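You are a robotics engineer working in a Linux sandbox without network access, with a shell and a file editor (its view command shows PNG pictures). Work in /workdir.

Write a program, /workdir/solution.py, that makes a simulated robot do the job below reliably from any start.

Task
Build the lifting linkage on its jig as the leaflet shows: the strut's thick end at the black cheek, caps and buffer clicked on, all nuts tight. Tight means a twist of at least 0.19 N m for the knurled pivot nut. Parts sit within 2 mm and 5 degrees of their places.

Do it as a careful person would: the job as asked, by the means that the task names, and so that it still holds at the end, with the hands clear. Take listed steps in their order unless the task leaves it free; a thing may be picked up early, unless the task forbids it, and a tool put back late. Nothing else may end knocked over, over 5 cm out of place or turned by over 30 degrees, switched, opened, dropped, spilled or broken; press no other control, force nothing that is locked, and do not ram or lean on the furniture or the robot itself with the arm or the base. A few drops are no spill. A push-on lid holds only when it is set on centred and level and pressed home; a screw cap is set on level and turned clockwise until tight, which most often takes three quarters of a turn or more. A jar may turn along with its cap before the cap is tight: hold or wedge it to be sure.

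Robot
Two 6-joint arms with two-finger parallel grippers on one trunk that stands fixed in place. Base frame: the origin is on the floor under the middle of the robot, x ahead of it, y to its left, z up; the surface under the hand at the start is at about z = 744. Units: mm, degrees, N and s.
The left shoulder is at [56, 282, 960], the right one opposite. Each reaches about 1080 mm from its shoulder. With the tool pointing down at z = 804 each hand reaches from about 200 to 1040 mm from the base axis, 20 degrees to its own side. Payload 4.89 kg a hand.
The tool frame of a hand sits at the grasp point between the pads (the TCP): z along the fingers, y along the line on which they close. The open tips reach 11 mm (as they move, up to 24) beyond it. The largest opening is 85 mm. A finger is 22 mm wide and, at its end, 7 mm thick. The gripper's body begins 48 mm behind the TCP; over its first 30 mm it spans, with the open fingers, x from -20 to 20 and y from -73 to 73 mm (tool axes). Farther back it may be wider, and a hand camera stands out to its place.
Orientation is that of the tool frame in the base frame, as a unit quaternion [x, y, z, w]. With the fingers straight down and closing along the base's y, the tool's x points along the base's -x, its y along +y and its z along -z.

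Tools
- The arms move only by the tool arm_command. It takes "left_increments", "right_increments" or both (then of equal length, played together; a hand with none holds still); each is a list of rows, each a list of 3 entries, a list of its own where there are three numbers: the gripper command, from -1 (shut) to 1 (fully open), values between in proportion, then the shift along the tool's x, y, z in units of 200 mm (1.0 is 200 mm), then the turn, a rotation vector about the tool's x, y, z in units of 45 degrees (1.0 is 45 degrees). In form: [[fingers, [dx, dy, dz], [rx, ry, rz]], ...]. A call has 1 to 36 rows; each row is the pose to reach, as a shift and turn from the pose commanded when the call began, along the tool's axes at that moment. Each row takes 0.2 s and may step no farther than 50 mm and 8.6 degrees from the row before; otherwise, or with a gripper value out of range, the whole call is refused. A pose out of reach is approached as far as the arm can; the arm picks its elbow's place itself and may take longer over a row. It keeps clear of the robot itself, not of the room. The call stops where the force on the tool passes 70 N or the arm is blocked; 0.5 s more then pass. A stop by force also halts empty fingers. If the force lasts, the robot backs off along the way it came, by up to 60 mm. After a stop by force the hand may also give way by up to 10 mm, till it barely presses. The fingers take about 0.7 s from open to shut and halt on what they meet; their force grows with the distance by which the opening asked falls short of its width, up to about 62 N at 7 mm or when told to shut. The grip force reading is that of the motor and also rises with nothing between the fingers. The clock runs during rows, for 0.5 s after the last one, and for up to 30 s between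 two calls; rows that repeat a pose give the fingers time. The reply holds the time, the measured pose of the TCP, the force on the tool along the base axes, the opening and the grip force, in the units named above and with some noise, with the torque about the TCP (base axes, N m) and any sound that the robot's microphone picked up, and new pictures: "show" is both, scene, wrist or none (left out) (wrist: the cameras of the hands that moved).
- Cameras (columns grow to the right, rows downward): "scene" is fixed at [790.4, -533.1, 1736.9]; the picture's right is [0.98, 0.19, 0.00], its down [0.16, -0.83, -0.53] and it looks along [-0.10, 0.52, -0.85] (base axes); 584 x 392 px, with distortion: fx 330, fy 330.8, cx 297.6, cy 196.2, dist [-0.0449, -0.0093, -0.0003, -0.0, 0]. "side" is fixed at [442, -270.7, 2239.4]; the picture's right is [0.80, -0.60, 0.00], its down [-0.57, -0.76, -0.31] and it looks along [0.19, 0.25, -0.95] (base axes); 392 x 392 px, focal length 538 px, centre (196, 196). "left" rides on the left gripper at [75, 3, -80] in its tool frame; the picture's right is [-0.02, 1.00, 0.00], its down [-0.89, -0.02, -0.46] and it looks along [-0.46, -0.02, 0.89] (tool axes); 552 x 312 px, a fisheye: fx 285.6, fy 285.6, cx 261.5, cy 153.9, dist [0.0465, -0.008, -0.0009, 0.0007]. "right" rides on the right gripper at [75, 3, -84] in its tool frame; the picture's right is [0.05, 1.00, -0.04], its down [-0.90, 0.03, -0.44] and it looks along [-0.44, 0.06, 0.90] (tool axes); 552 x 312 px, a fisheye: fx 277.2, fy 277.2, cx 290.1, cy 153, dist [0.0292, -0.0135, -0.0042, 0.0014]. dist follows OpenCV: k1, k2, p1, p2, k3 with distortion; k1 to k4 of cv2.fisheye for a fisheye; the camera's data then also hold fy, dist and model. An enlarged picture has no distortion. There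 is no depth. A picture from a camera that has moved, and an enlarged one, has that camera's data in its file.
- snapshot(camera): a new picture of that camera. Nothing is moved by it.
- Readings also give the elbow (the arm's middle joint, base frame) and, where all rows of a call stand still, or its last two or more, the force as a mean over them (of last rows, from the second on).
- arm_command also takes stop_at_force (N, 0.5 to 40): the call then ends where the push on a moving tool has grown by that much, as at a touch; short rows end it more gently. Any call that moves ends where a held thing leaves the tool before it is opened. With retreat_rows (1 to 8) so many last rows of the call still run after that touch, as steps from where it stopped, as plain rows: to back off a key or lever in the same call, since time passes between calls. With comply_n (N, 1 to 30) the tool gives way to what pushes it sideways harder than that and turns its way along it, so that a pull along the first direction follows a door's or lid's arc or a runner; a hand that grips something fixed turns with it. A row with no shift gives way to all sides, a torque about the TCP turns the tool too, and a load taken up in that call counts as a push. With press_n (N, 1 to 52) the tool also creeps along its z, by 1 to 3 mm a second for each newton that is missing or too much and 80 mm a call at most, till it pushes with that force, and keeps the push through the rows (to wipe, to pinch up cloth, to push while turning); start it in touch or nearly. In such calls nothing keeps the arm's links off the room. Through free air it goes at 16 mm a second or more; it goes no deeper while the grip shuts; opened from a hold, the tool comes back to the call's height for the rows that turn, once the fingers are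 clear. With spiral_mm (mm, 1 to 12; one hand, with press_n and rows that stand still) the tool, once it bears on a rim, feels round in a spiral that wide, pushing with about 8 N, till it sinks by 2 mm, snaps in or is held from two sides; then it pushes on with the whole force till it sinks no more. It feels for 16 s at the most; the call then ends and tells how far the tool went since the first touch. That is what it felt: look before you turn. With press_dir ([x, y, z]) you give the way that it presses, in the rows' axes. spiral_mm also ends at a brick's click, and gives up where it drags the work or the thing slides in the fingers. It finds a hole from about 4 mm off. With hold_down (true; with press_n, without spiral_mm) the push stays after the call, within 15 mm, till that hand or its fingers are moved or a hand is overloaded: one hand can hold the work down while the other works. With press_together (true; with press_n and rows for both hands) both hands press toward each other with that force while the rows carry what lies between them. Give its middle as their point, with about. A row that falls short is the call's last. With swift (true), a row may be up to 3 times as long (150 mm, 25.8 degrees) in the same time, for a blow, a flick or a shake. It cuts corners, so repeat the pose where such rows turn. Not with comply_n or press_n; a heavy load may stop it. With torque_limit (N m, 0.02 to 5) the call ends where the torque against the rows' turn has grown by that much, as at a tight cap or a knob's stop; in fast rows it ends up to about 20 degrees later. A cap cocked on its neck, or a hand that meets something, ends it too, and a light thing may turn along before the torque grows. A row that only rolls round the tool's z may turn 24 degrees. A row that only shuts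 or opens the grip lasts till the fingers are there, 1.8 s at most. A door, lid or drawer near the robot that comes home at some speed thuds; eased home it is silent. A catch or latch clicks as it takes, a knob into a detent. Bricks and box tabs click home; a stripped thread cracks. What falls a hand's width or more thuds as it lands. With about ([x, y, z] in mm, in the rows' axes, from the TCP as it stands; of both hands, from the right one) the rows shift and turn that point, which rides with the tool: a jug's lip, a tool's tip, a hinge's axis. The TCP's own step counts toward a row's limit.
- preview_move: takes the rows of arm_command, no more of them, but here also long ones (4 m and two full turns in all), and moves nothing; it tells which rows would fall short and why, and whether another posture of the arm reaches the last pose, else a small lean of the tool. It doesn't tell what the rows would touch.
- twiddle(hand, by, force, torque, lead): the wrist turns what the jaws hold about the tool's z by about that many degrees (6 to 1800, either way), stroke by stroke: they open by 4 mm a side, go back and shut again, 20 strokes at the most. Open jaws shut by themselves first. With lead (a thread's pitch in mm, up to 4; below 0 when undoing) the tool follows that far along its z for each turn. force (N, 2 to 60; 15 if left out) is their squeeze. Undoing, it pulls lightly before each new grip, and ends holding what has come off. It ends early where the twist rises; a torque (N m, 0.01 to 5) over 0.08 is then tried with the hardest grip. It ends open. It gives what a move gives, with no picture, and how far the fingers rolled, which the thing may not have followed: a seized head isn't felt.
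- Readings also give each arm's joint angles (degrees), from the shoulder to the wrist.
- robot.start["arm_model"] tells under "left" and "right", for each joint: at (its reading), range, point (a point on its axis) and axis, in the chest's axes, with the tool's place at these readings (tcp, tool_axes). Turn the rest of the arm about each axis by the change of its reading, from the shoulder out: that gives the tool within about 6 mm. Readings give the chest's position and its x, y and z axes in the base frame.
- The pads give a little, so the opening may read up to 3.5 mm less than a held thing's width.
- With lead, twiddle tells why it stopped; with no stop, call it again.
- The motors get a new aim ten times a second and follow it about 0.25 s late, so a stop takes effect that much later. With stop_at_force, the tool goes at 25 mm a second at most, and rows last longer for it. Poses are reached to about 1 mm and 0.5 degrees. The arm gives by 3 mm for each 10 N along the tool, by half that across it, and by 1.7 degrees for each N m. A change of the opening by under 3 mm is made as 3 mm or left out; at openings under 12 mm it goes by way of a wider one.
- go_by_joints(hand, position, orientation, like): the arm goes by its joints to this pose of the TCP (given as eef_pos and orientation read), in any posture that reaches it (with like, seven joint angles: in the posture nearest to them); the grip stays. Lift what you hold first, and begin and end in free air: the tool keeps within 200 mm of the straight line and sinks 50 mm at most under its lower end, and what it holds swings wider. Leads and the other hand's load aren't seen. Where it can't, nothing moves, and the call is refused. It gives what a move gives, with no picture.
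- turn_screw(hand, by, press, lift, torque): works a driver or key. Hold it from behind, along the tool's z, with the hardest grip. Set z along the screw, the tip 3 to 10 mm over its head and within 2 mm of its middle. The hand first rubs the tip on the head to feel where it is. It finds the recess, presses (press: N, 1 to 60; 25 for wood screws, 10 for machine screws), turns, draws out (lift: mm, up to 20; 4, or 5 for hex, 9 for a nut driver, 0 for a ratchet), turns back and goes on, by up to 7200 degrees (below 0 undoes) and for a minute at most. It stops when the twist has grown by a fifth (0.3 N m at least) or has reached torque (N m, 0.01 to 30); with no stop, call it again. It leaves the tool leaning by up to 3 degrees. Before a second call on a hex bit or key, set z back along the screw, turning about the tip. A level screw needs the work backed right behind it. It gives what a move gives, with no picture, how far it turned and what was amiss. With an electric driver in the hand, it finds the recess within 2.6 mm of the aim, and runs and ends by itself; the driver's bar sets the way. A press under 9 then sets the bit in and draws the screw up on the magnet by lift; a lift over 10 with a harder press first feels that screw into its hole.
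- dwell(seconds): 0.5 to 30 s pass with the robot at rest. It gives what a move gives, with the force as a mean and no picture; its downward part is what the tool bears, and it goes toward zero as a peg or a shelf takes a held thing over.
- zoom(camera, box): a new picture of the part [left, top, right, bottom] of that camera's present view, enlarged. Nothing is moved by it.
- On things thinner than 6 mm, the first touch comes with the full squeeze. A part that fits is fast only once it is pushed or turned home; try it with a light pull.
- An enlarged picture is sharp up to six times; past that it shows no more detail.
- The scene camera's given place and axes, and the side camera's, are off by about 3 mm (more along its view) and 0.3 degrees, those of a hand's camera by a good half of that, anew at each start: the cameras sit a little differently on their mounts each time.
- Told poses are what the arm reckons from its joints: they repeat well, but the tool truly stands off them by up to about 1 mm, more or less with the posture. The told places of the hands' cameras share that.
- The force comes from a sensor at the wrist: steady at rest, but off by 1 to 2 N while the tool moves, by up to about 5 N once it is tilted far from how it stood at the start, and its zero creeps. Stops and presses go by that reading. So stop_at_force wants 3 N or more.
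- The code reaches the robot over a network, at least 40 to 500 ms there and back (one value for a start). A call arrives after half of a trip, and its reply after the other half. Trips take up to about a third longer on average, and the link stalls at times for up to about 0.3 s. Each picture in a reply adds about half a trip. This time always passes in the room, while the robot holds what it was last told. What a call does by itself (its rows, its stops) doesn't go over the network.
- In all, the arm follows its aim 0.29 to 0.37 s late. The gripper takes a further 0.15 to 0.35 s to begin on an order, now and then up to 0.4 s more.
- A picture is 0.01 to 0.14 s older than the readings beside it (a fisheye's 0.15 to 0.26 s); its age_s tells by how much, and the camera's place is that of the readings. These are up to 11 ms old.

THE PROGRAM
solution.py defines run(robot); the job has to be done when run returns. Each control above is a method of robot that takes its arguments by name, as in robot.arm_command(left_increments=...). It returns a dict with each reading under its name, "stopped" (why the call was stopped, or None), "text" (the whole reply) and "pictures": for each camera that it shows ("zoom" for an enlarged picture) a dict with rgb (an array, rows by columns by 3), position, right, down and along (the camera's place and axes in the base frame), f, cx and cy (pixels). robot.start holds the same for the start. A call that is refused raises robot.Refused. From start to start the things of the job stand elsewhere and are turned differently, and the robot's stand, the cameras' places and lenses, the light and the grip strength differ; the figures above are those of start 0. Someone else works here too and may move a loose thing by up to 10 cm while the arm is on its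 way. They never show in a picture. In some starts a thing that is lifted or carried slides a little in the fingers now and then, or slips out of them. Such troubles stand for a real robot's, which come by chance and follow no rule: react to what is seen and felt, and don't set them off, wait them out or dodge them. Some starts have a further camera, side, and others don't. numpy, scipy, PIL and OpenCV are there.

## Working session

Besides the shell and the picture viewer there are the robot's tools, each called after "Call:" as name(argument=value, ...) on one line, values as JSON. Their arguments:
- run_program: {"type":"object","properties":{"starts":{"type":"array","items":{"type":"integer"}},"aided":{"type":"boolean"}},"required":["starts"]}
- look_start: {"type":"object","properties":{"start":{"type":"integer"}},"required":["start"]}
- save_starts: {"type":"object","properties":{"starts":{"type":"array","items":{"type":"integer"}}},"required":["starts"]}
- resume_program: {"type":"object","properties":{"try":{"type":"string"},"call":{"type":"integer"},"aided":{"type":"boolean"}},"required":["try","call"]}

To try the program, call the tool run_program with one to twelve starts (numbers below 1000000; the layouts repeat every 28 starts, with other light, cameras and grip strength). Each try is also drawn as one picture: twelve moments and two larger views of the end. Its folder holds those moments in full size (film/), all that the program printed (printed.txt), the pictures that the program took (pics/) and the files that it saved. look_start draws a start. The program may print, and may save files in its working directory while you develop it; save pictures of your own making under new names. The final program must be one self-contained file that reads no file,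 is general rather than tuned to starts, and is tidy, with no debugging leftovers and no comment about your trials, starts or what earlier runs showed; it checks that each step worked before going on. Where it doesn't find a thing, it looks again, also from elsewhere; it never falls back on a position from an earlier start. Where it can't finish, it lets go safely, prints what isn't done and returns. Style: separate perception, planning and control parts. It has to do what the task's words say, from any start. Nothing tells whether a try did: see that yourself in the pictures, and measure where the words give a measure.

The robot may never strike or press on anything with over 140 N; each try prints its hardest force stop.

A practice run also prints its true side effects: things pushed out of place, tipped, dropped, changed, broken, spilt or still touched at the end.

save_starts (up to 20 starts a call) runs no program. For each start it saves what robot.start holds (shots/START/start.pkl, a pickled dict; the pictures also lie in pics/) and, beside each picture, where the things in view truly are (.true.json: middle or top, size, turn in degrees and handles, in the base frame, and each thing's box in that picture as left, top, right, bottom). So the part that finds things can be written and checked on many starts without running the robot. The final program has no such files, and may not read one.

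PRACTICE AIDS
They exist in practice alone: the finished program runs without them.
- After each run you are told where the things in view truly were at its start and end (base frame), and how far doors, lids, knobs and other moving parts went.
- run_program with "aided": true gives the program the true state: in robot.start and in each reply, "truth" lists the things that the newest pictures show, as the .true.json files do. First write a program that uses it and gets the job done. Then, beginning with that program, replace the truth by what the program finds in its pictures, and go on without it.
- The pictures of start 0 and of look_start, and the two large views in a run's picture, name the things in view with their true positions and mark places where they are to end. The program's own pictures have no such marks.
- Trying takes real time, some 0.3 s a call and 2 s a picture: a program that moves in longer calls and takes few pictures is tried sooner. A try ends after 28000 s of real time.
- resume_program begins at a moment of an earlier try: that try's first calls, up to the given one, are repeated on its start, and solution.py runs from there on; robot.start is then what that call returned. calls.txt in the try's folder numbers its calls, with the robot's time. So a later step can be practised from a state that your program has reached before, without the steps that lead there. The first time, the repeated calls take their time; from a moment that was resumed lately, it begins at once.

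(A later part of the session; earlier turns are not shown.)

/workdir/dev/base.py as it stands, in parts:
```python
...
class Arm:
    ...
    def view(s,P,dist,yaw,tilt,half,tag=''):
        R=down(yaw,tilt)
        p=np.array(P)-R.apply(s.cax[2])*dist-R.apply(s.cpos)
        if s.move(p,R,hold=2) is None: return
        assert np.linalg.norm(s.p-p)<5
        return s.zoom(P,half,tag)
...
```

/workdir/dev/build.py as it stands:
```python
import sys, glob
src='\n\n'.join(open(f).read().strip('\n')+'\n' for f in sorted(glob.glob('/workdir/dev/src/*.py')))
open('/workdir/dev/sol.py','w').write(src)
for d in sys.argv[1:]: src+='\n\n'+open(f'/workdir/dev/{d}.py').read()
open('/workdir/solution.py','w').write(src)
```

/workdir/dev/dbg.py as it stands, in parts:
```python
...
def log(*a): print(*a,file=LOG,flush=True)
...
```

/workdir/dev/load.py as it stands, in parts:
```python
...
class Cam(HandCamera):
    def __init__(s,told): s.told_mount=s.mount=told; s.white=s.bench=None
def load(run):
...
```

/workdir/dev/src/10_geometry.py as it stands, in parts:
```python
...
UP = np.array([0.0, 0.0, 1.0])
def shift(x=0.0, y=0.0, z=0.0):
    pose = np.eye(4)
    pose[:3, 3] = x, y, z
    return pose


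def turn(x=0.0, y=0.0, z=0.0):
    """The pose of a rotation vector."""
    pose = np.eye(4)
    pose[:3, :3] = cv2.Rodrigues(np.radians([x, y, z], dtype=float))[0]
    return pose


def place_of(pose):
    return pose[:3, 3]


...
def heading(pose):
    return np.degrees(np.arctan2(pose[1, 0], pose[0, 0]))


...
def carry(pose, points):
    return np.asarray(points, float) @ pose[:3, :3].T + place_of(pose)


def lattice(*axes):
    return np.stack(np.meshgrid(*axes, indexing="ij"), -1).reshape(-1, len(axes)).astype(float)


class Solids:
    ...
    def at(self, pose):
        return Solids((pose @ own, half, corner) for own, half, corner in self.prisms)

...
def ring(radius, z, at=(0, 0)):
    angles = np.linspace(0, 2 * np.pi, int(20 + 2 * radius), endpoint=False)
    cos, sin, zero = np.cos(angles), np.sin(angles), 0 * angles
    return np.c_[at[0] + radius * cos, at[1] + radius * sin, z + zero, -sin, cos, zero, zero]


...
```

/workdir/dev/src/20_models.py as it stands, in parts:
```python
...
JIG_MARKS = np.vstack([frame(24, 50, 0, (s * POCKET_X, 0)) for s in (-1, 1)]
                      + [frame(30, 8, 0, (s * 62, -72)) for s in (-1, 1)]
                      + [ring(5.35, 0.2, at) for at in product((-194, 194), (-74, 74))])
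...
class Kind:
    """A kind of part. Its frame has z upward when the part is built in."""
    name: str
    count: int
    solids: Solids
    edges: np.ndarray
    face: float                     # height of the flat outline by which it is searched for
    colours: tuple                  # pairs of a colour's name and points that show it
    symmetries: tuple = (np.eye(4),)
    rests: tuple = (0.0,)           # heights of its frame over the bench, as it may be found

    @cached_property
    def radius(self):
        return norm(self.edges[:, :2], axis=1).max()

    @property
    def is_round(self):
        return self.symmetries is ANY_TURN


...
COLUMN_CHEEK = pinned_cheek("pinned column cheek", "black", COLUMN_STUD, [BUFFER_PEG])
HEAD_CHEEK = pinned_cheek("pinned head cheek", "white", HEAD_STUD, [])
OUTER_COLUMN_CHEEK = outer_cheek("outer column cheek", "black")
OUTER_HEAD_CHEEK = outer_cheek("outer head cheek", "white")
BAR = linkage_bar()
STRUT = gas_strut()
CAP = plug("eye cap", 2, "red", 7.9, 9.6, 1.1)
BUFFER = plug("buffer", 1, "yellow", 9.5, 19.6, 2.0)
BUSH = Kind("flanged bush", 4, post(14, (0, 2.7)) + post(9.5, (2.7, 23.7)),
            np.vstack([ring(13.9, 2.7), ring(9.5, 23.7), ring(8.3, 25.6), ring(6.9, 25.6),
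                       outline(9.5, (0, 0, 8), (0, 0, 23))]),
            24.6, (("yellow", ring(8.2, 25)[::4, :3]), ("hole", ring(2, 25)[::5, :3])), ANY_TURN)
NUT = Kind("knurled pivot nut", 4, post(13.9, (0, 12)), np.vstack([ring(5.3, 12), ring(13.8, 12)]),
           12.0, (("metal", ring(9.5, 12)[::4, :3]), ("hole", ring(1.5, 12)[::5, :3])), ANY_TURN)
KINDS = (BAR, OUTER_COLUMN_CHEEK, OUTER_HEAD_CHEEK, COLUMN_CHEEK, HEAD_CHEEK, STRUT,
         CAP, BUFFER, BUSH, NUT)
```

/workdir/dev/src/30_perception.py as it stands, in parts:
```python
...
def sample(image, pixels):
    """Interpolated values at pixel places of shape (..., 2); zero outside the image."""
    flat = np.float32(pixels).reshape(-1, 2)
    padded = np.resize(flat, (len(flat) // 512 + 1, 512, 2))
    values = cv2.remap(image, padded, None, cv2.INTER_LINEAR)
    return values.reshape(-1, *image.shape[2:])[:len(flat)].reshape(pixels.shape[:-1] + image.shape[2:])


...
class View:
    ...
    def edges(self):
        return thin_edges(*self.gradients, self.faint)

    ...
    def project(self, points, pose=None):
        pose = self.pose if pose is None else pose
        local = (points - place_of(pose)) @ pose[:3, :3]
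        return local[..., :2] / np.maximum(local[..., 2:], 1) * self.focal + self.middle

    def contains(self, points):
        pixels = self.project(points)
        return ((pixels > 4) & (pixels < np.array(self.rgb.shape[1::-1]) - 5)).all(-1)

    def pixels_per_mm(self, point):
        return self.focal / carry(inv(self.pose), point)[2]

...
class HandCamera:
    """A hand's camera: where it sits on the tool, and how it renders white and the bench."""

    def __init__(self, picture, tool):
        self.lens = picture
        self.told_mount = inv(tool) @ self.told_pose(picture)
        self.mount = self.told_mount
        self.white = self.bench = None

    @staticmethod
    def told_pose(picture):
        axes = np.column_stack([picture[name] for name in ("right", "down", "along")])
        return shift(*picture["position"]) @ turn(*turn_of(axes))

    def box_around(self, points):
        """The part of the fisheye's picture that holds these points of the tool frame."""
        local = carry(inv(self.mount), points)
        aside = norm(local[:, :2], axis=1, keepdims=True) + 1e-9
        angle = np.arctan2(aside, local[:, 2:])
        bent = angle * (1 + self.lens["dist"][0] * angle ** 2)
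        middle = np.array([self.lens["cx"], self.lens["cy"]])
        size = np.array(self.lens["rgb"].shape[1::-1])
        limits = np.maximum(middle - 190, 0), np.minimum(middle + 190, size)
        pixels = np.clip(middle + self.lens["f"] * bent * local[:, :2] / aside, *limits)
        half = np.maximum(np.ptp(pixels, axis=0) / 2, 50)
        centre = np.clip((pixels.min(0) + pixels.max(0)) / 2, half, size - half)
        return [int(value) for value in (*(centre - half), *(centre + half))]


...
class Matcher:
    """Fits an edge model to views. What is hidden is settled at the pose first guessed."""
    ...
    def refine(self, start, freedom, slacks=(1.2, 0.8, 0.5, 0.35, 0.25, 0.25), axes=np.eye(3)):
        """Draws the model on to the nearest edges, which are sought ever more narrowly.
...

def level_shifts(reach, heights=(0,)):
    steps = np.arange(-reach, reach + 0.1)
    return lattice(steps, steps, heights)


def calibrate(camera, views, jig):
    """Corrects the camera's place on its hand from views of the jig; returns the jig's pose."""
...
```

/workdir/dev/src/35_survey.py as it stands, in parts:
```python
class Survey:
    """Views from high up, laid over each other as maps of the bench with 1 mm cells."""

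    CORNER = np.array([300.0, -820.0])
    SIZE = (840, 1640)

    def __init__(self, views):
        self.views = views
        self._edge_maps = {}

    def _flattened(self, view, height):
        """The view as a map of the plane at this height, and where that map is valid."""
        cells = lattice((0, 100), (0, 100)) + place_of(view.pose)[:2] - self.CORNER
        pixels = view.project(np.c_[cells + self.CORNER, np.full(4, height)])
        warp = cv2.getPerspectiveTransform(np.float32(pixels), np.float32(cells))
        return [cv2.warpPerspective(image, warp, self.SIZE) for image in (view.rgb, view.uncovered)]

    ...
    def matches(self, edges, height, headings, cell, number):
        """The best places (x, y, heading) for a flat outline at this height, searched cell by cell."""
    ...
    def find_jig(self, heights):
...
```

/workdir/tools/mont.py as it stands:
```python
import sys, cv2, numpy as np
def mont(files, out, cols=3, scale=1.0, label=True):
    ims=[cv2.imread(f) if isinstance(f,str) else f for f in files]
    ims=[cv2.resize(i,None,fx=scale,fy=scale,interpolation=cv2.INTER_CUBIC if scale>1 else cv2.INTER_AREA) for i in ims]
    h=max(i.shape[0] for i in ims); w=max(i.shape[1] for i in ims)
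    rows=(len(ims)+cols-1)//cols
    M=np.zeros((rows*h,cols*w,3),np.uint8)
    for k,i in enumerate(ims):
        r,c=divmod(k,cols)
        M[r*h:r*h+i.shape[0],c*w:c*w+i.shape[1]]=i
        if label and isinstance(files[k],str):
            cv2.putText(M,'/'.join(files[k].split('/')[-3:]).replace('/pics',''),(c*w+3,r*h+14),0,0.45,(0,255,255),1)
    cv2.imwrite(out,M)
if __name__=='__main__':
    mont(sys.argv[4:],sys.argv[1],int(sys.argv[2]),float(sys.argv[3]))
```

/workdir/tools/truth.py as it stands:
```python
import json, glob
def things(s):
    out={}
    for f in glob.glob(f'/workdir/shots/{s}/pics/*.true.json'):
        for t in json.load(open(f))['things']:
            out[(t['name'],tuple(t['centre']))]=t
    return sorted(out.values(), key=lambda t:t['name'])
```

View /workdir/view/b.png

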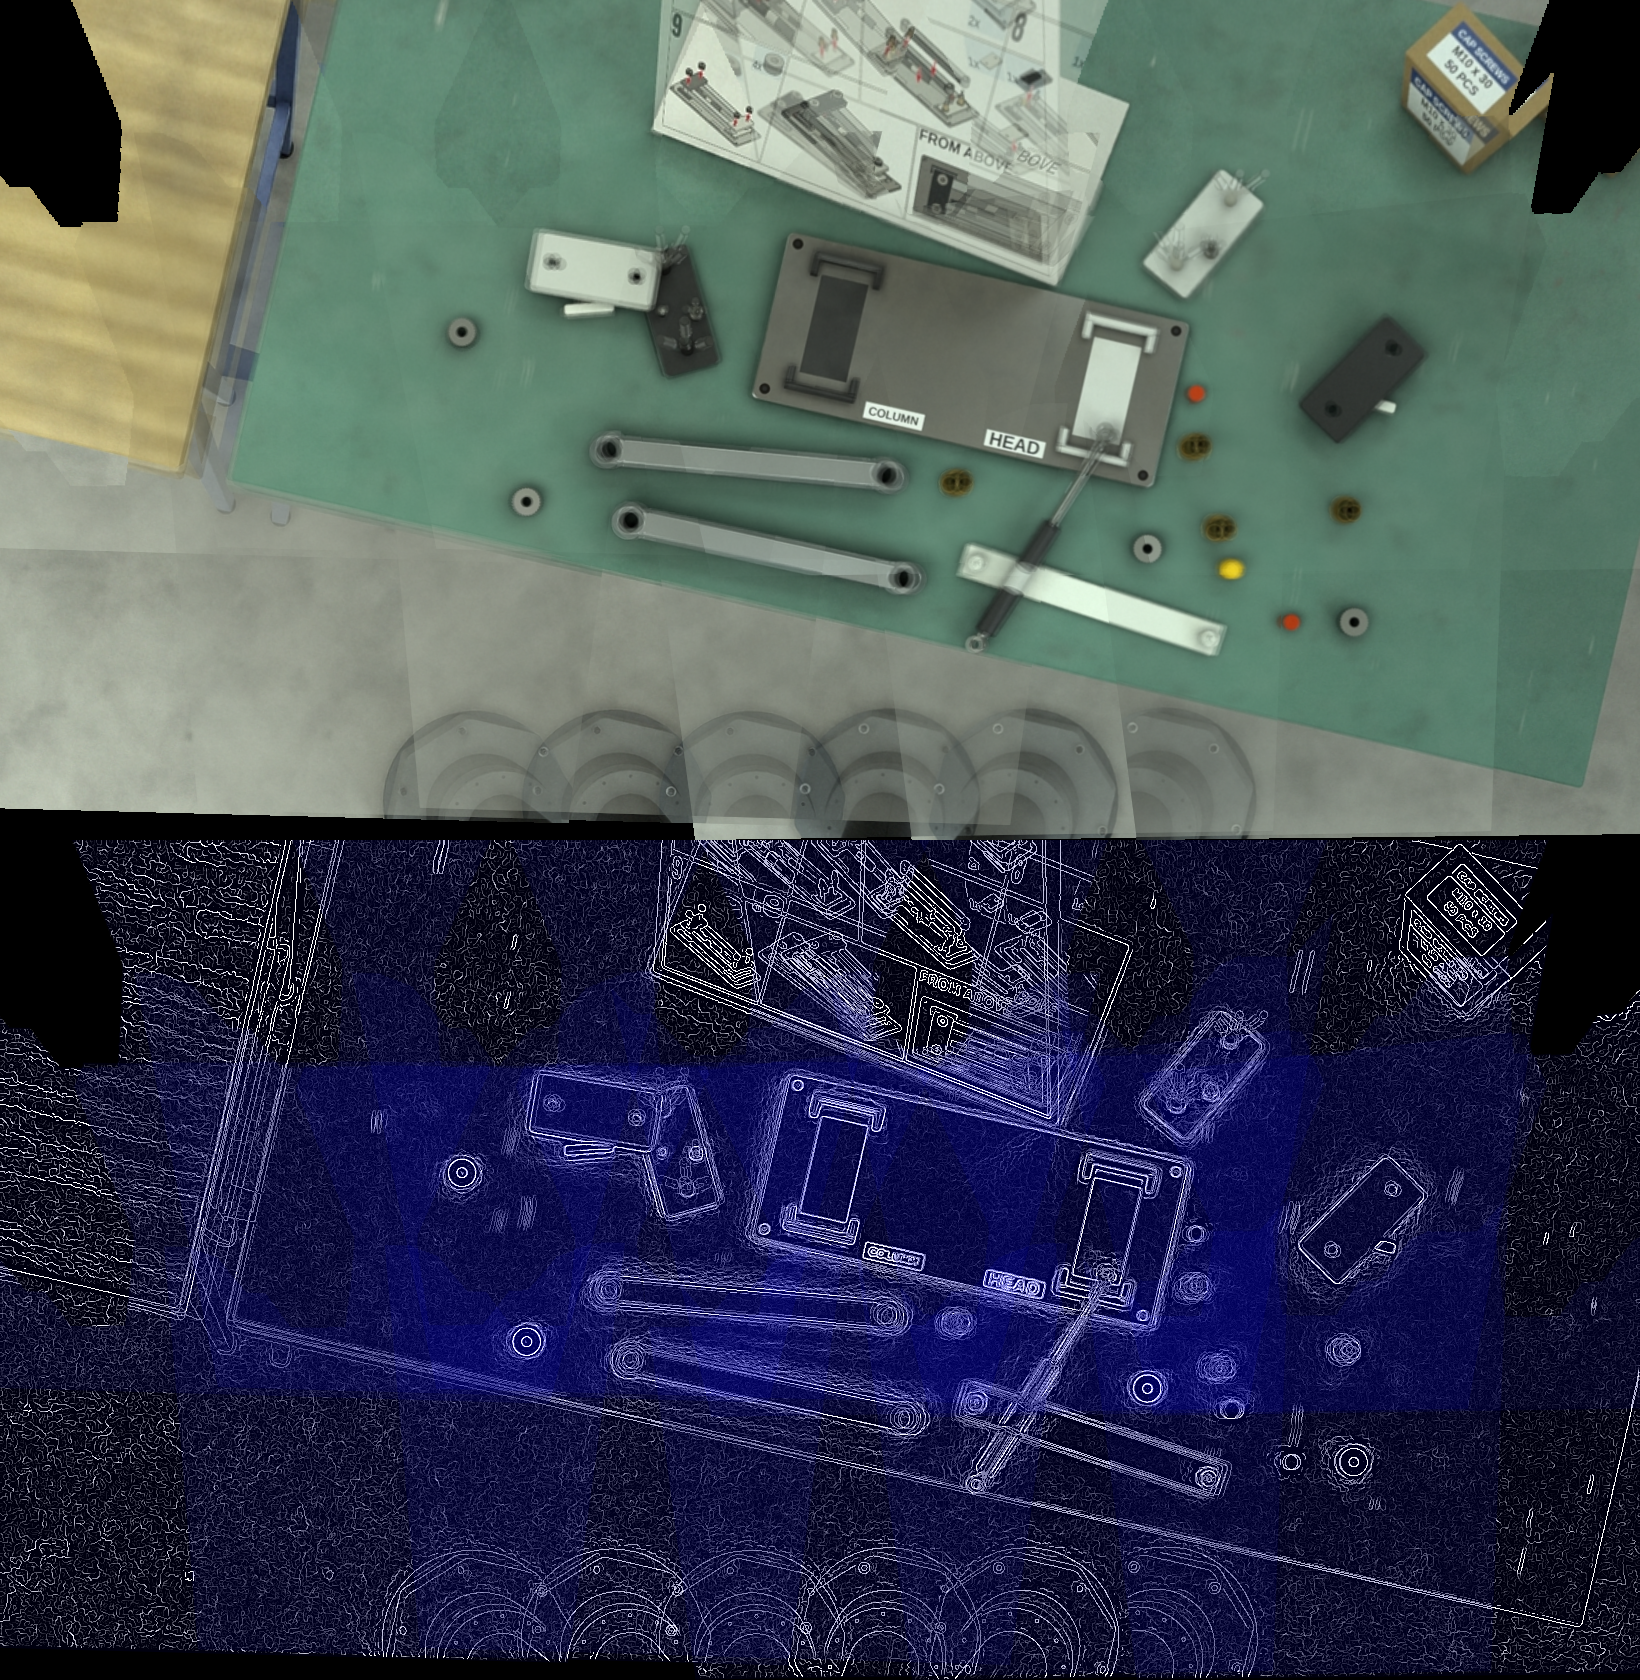

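```bash
cd /workdir && python3 -c "
import sys; sys.path.insert(0,'tools')
from truth import things
for t in things(8)[5:9]: print(t)
" && cat > dev/t3.py <<'E'
from load import *
import os
def prepared(s):
    V,C=load('008_start%d'%s); f='/tmp/cal%d.pkl'%s
    if not os.path.exists(f):
        jig=Survey(V[:12]).find_jig((742,758))
        js=[calibrate(c,[v for v in V[12:] if v.camera is c],jig) for c in C]
        pickle.dump((js,[c.mount for c in C]),open(f,'wb'))
    js,ms=pickle.load(open(f,'rb'))
    for c,m in zip(C,ms): c.mount=m
    return V,C,js
if __name__=='__main__':
  W=np.vstack([lattice(np.arange(-28,29,2)+s*62,np.arange(-78,-65,2),[0]) for s in (-1,1)])
  for s in range(10):
    V,C,js=prepared(s)
    T=things(s); zt=np.mean([t['centre'][2]-6 for t in T if 'nut' in t['name']])
    print('start',s,'bench true',round(zt,1),'est',[round(j[2,3]-10-zt,1) for j in js])
    for c,j in zip(C,js):
        px=np.vstack([sample(np.float32(v.rgb),v.project(carry(j,W)))[v.contains(carry(j,W))] for v in V if v.camera is c])
        c.white=np.percentile(px,75,axis=0)
    row={}
    for t in T:
        k=[k for k in KINDS if k.name==t['name']][0]
        if k in (STRUT,): continue
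        pose=shift(*t['centre'][:2],zt+k.rests[0])@turn(z=t['turn'] if 'turn' in t else t['yaw'])
        for name,pts in k.colours:
            P=carry(pose,pts)
            px=np.vstack([(sample(np.float32(v.rgb),v.project(P))/v.camera.white)[sample(v.uncovered,v.project(P))>.9] for v in V[:12]])
            row.setdefault((k.name[-4:],name),[]).append(np.median(px,0))
    print('  W',C[0].white.round(),C[1].white.round(),' '.join('%s/%s%s'%(a,b[:3],(np.mean(v,0)*100).round().astype(int)) for (a,b),v in row.items()))
E
cd dev && time python3 t3.py
```

```text
{'name': 'flanged bush', 'centre': [611.0, -400.0, 744.0], 'size': [28.0, 28.0, 26.0], 'yaw': 76.0, 'tilt': 0, 'foot_top_z': [731.0, 757.0], 'box': [58, 117, 74, 133]}
{'name': 'gas strut', 'centre': [599.0, -222.0, 748.0], 'size': [263.0, 19.0, 19.0], 'yaw': -32.0, 'tilt': 2, 'foot_top_z': [733.0, 763.0], 'box': [110, 42, 158, 174]}
{'name': 'knurled pivot nut', 'centre': [638.0, 293.0, 737.0], 'size': [28.0, 28.0, 12.0], 'yaw': -146.0, 'tilt': 0, 'foot_top_z': [731.0, 743.0], 'box': [421, 116, 438, 134]}
{'name': 'knurled pivot nut', 'centre': [807.0, 358.0, 737.0], 'size': [28.0, 28.0, 12.0], 'yaw': -60.0, 'tilt': 0, 'foot_top_z': [731.0, 743.0], 'box': [432, 193, 448, 210]}
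start 0 bench true 744.0 est [np.float64(1.4), np.float64(-1.1)]
  W [255. 254. 253.] [242. 242. 239.]  cap/red[81 26 11] bush/yel[48 43 26] bush/hol[6 6 1]  nut/met[46 45 43]  nut/hol[3 4 3]  bar/met[63 62 60] heek/bla[30 30 30] heek/whi[91 90 87]
start 1 bench true 735.0 est [np.float64(-0.5), np.float64(0.0)]
  W [255. 254. 244.] [253. 245. 229.]  cap/red[70 22  9] bush/yel[43 35 21] bush/hol[6 6 2]  nut/met[60 56 52]  nut/hol[2 3 2]  bar/met[71 67 66] heek/bla[26 25 25] heek/whi[93 89 84]
start 2 bench true 744.0 est [np.float64(-0.3), np.float64(0.4)]
  W [225. 211. 205.] [233. 220. 215.]  cap/red[83 31 21] bush/yel[43 36 21] bush/hol[5 4 1]  nut/met[46 44 43]  nut/hol[2 2 1]  bar/met[57 57 55] heek/bla[26 25 25] heek/whi[100  99  97]
start 3 bench true 738.0 est [np.float64(1.7), np.float64(-1.6)]
  W [254. 253. 241.] [225. 226. 222.]  cap/red[73 23 17] bush/yel[40 34 24] bush/hol[5 4 2]  nut/met[46 44 42]  nut/hol[3 4 3]  bar/met[58 56 54] heek/bla[21 21 21] heek/whi[80 79 76]
start 4 bench true 742.0 est [np.float64(-0.3), np.float64(-0.6)]
  W [248. 238. 225.] [242. 237. 229.]  cap/red[86 28 32] bush/yel[45 34 19] bush/hol[4 3 0]  nut/met[52 48 45]  nut/hol[3 4 3]  bar/met[62 59 59] heek/bla[30 28 27] heek/whi[97 93 88]
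start 5 bench true 743.0 est [np.float64(0.5), np.float64(-1.0)]
  W [255. 255. 251.] [255. 255. 254.]  cap/red[90 28 14] bush/yel[46 37 20] bush/hol[6 5 1]  nut/met[59 56 52]  nut/hol[5 6 5]  bar/met[68 64 60] heek/bla[23 21 20] heek/whi[82 77 73]
start 6 bench true 747.0 est [np.float64(1.6), np.float64(0.5)]
  W [207. 197. 190.] [236. 222. 212.]  cap/red[82 23 11] bush/yel[40 34 22] bush/hol[5 4 1]  nut/met[46 45 43]  nut/hol[3 4 2]  bar/met[58 58 57] heek/bla[26 26 26] heek/whi[83 84 80]
start 7 bench true 745.0 est [np.float64(-2.0), np.float64(0.4)]
  W [216. 241. 239.] [215. 215. 198.]  cap/red[74 22 28] bush/yel[40 34 21] bush/hol[6 5 1]  nut/met[52 50 48]  nut/hol[4 5 4]  bar/met[62 62 61] heek/bla[23 23 24] heek/whi[80 79 77]
start 8 bench true 731.0 est [np.float64(0.7), np.float64(-0.4)]
  W [220. 234. 219.] [213. 230. 217.]  cap/red[83 27 10] bush/yel[43 39 24] bush/hol[6 6 2]  nut/met[57 57 54]  nut/hol[6 8 7]  bar/met[58 59 59] heek/bla[23 24 23] heek/whi[86 86 84]
start 9 bench true 736.0 est [np.float64(0.5), np.float64(0.5)]
  W [214. 206. 194.] [216. 208. 196.]  cap/red[89 26 21] bush/yel[38 34 18] bush/hol[4 4 1]  nut/met[43 42 40]  nut/hol[3 4 3]  bar/met[58 58 57] heek/bla[26 25 25] heek/whi[99 97 96]
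real	0m26.776s
user	0m28.518s
sys	0m0.828s
```

```bash
cd /workdir && python3 - <<'E'
import re
p='dev/src/20_models.py'; s=open(p).read()
s=s.replace('''    rests: tuple = (0.0,)           # heights of its frame over the bench, as it may be found
''','''    rests: tuple = (0.0,)           # heights of its frame over the bench, as it may be found
''')
s=s.replace('(("yellow", ring(8.2, 25)','(("bronze", ring(8.2, 25)')
s=s.replace('''KINDS = (BAR, OUTER_COLUMN_CHEEK, OUTER_HEAD_CHEEK, COLUMN_CHEEK, HEAD_CHEEK, STRUT,
         CAP, BUFFER, BUSH, NUT)''','''KINDS = (COLUMN_CHEEK, HEAD_CHEEK, OUTER_COLUMN_CHEEK, OUTER_HEAD_CHEEK, BAR, STRUT,
         CAP, BUFFER, BUSH, NUT)

# Each colour as a share of white, and the least and the most by which the light may scale it.
COLOURS = {"white": ((0.9, 0.88, 0.85), 0.7, 1.5), "black": ((0.25, 0.25, 0.25), 0.2, 1.6),
           "metal": ((0.55, 0.54, 0.52), 0.6, 2.0), "hole": ((0.05, 0.05, 0.04), 0.0, 4.0),
           "red": ((0.82, 0.26, 0.18), 0.6, 1.4), "yellow": ((0.95, 0.78, 0.2), 0.7, 1.4),
           "bronze": ((0.43, 0.36, 0.19), 0.6, 1.6)}''')
open(p,'w').write(s)

p='dev/src/30_perception.py'; s=open(p).read()
s=s.replace('''    def pixels_per_mm(self, point):''','''    def colours(self, points):
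        """The colours, as shares of white, at those of the points that the hand leaves in view."""
        pixels = self.project(points)
        return (sample(self.rgb, pixels) / self.camera.white)[sample(self.uncovered, pixels) > 0.9]

    def pixels_per_mm(self, point):''')
s=s.replace('''where it sits on the tool, and how it renders white and the bench."""''','''where it sits on the tool, and how it renders white."""''')
s=s.replace("self.white = self.bench = None","self.white = np.full(3, 230.0)")
s=s.replace('''def level_shifts(''','''def colours_agree(views, kind, pose):
    for name, points in kind.colours:
        seen = np.vstack([view.colours(carry(pose, points)) for view in views])
        if not len(seen):
            return False
        colour, (wanted, least, most) = np.median(seen, axis=0), COLOURS[name]
        lit = np.multiply(wanted, np.clip(colour @ wanted / norm(wanted) ** 2, least, most))
        if norm(colour - lit) > 0.04 + 0.07 * norm(lit) + 0.2 * np.ptp(lit):
            return False
    return True


def balance_white(camera, views, jig):
    """Takes the paper of the jig's labels as white."""
    labels = lattice(np.r_[-90:-33:2, 34:91:2], np.r_[-78:-65:2], [0])
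    seen = np.vstack([view.colours(carry(jig, labels)) for view in views])
    camera.white = camera.white * np.percentile(seen, 75, axis=0)


def level_shifts(''')
open(p,'w').write(s)

p='dev/src/35_survey.py'; s=open(p).read()
s=s.replace('''    CORNER = np.array([300.0, -820.0])
    SIZE = (840, 1640)

    def __init__(self, views):
        self.views = views
''','''    def __init__(self, views, corner=(300, -820), size=(840, 1640)):
        self.views, self.corner, self.size = views, np.array(corner, float), size
''').replace('self.CORNER','self.corner').replace('self.SIZE','self.size')
s+='''
    def find(self, kind, floors):
        """Fits of this kind of part lying on any of these heights, the best first."""
        flat = kind.edges[(abs(kind.edges[:, 2] - kind.face) < 3.5) & (abs(kind.edges[:, 5]) < 0.5)].copy()
        flat[:, :3] += flat[:, 6:] * np.cross(flat[:, 3:6], UP)
        cell = 1 if kind.is_round else 3
        headings = [0] if kind.is_round else np.arange(0, 360 if kind is STRUT else 180, 200 / kind.radius)
        freedom = (4, 4, 2, 0, 0, 0) if kind.is_round else (4, 4, 3, 1.5, 1.5, 3)
        fits = []
        for floor, rest in product(floors, kind.rests):
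            for x, y, angle in self.matches(flat, floor + rest + kind.face, headings, cell, 12 + 8 * kind.count):
                for way_round in (0, 180) if len(kind.symmetries) == 1 else (0,):
                    guess = shift(x, y, floor + rest) @ turn(z=angle + way_round)
                    if colours_agree(self.views, kind, guess):
                        fits.append(Matcher(self.views, kind.edges, guess, kind.solids.at(guess))
                                    .refine(guess, freedom, (3, 2, 1.5, 1.2, 1.2)))
        return sorted(fits, key=lambda fit: -fit.support)
'''
open(p,'w').write(s)
p='dev/load.py'; s=open(p).read()
s=s.replace("s.white=s.bench=None","s.white=np.full(3,230.)"); open(p,'w').write(s)
E
python3 dev/build.py dbg drv_survey; cat > dev/t4.py <<'E'
from t3 import *
cv2.setNumThreads(1)
for s in map(int,sys.argv[1:]):
    V,C,js=prepared(s); T=things(s)
    for c,j in zip(C,js): balance_white(c,[v for v in V[12:] if v.camera is c],j)
    S=Survey(V[:12]); z=np.mean([j[2,3] for j in js])-10; t=time.process_time(); out=[]
    for k in KINDS:
        F=S.find(k,[z]); row=[]
        for f in F[:k.count+2]:
            d=min([(norm(place_of(f.pose)[:2]-t_['centre'][:2]),(heading(f.pose)-t_['yaw']+90)%360-90) for t_ in T if t_['name']==k.name] or [(99,0)])
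            row.append('%d%s'%(f.support*100,('*'+('' if k.is_round else '(%d)'%round(d[1]))) if d[0]<4 else ''))
        out.append(k.name.split()[0][:3]+':'+','.join(row))
    print(s,'%.0fs'%(time.process_time()-t),' '.join(out),flush=True)
E
cd dev; export OMP_NUM_THREADS=1; (python3 t4.py 0 1 2 3 4 > /tmp/a.txt 2>&1 &  python3 t4.py 5 6 7 8 9 >/tmp/b.txt 2>&1; wait); cat /tmp/a.txt /tmp/b.txt
```

```text
0 13s pin:63*(0),49*(181),25 pin:81*(0),66*(180),41 out:84*(180),83*(180),60 out:88*(180),88*(180),80 lin:81*(179),79*(180),46,43 gas:75*(1),66*(1),33 eye:88*,77* buf:73 fla:65*,64*,63*,60* knu:94*,90,89*,85*,56,53
1 12s pin:67*(0),47*(180),29 pin:72*(0),60*(180),34 out:76*(0),66*(0),52 out:86*(0),85*(0),72 lin:83*(180),80*(180),45,43 gas:79*(0),66*(0),23 eye:81*,80* buf:76,48,34 fla:65*,65*,62*,60* knu:94*,94*,93*,91,53,52
2 12s pin:75*(0),53*(180),26 pin:72*(0),62*(180),32 out:74*(0),72*(0),71 out:90*(180),85*(180),79 lin:79*(180),79*(180),50,45 gas:76*(0),59*(0),37 eye:82*,81* buf:77 fla:63*,58*,57*,48* knu:83*,78,76*,75*,54,52
3 13s pin:73*(0),57*(180),28 pin:76*(0),64*(180),29 out:76*(180),75*(180),66 out:92*(-1),79,62*(-1) lin:80*(180),79*(179),50,47 gas:75*(0),62*(1),27 eye:79*,79* buf:76 fla:64*,64*,60*,57*,33 knu:94*,90*,88,78*,54,53
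4 12s pin:67*(0),40*(180),24 pin:76*(0),61*(180),33 out:72*(180),71*(180),63 out:82*(0),73,67*(0) lin:77*(180),76*(180),48,44 gas:76*(0),60*(0) eye:79*,78* buf:73 fla:62*,58*,57*,54* knu:92,92*,91*,90*,53,51
5 12s pin:73*(0),55*(180),22 pin:76*(0),62*(181),44 out:76*(180),66*(180),64 out:87*(180),80*(180),77 lin:84*(180),81*(180),52,51 gas:54*(0),42*(-1) eye:83*,77* buf:74 fla:67*,65*,64*,64*,25 knu:96*,93,93*,92*,54,54
6 12s pin:67*(0),48*(179),37 pin:71*(0),59*(180),40 out:81*(0),57,50 out:82*(180),81*(180),75 lin:77*(180),75*(180),43,42 gas:69*(0),56*(0) eye:83*,82* buf:83,36 fla:60*,55*,54*,48* knu:87*,85*,84*,84,54,48
7 12s pin:72*(0),49*(180),35 pin:68*(1),57*(181),42 out:79*(0),78*(0),66 out:87*(0),77,54 lin:79*(180),77*(180),48,42 gas:73*(0),54*(0) eye:84*,83* buf:75 fla:61*,59*,57*,55* knu:92*,90,88*,87*,57,52
8 12s pin:67*(-1),47*(179),22 pin:71*(0),64*(180),39 out:78*(180),76*(180),55 out:88*(180),79,76*(181) lin:81*(180),81*(180),48,45 gas:66*(0),62*(-1) eye:85*,83* buf:77 fla:63*,61*,58*,56* knu:93*,92*,91,90*,56,55
9 12s pin:67*(0),49*(180),30 pin:70*(0),57*(180),37 out:76*(180),57,45 out:83*(180),81*(180),72 lin:79*(180),76*(180),46,43 gas:69*(0),64*(0),21 eye:78*,77* buf:74 fla:57*,57*,56*,45* knu:93*,93*,86,85*,55,51
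```

```bash
cd /workdir && python3 - <<'E'
p='dev/src/35_survey.py'; s=open(p).read()
s+='''
    def bare_bench(self, height, things):
        """A map of where the bench is bare. It is told by what lies around and between the things."""
        total, count = 0.0, 1e-6
        for view in self.views:
            image, valid = self._flattened(view, height)
            valid = cv2.distanceTransform(np.uint8(valid > 0.9), cv2.DIST_L2, 3).clip(0, 60)[..., None]
            total, count = total + np.float32(image / view.camera.white) * valid, count + valid
        mosaic = cv2.medianBlur(np.uint8(np.clip(200 * total / count, 1, 255)), 7)
        shades = np.log(np.float32(mosaic))
        between = np.zeros(shades.shape[:2], np.uint8)
        cv2.fillConvexPoly(between, cv2.convexHull(np.int32(things[:, :2] - self.corner)), 1)
        around = cv2.dilate(between, np.ones((61, 61))) > 0
        shades -= np.median(shades[around], axis=0)
        light = shades.mean(2)
        alike = (norm(shades - light[..., None], axis=2) < 0.1) & (abs(light) < 0.4)
        return alike, between > 0, mosaic
'''
open(p,'w').write(s)
E
python3 dev/build.py dbg drv_survey; cat > dev/t5.py <<'E'
from t3 import *
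ims=[]
for s in (0,1,2,3,6,7):
    V,C,js=prepared(s); T=things(s)
    for c,j in zip(C,js): balance_white(c,[v for v in V[12:] if v.camera is c],j)
    S=Survey(V[:12]); z=np.mean([j[2,3] for j in js])-10
    a,b,m=S.bare_bench(z,np.vstack([[t['centre'] for t in T],carry(js[0],JIG_MARKS[:,:3])]))
    m=m.copy()*1.2; m[cv2.morphologyEx(np.uint8(a),cv2.MORPH_GRADIENT,np.ones((3,3)))>0]=(255,0,255)
    ims.append(np.uint8(np.rot90(np.flipud(m)).clip(0,255))[...,::-1].copy())
mont(ims,'/workdir/view/a.png',2,0.5)
E
cd dev; python3 t5.py
```

```text
(no output)
```

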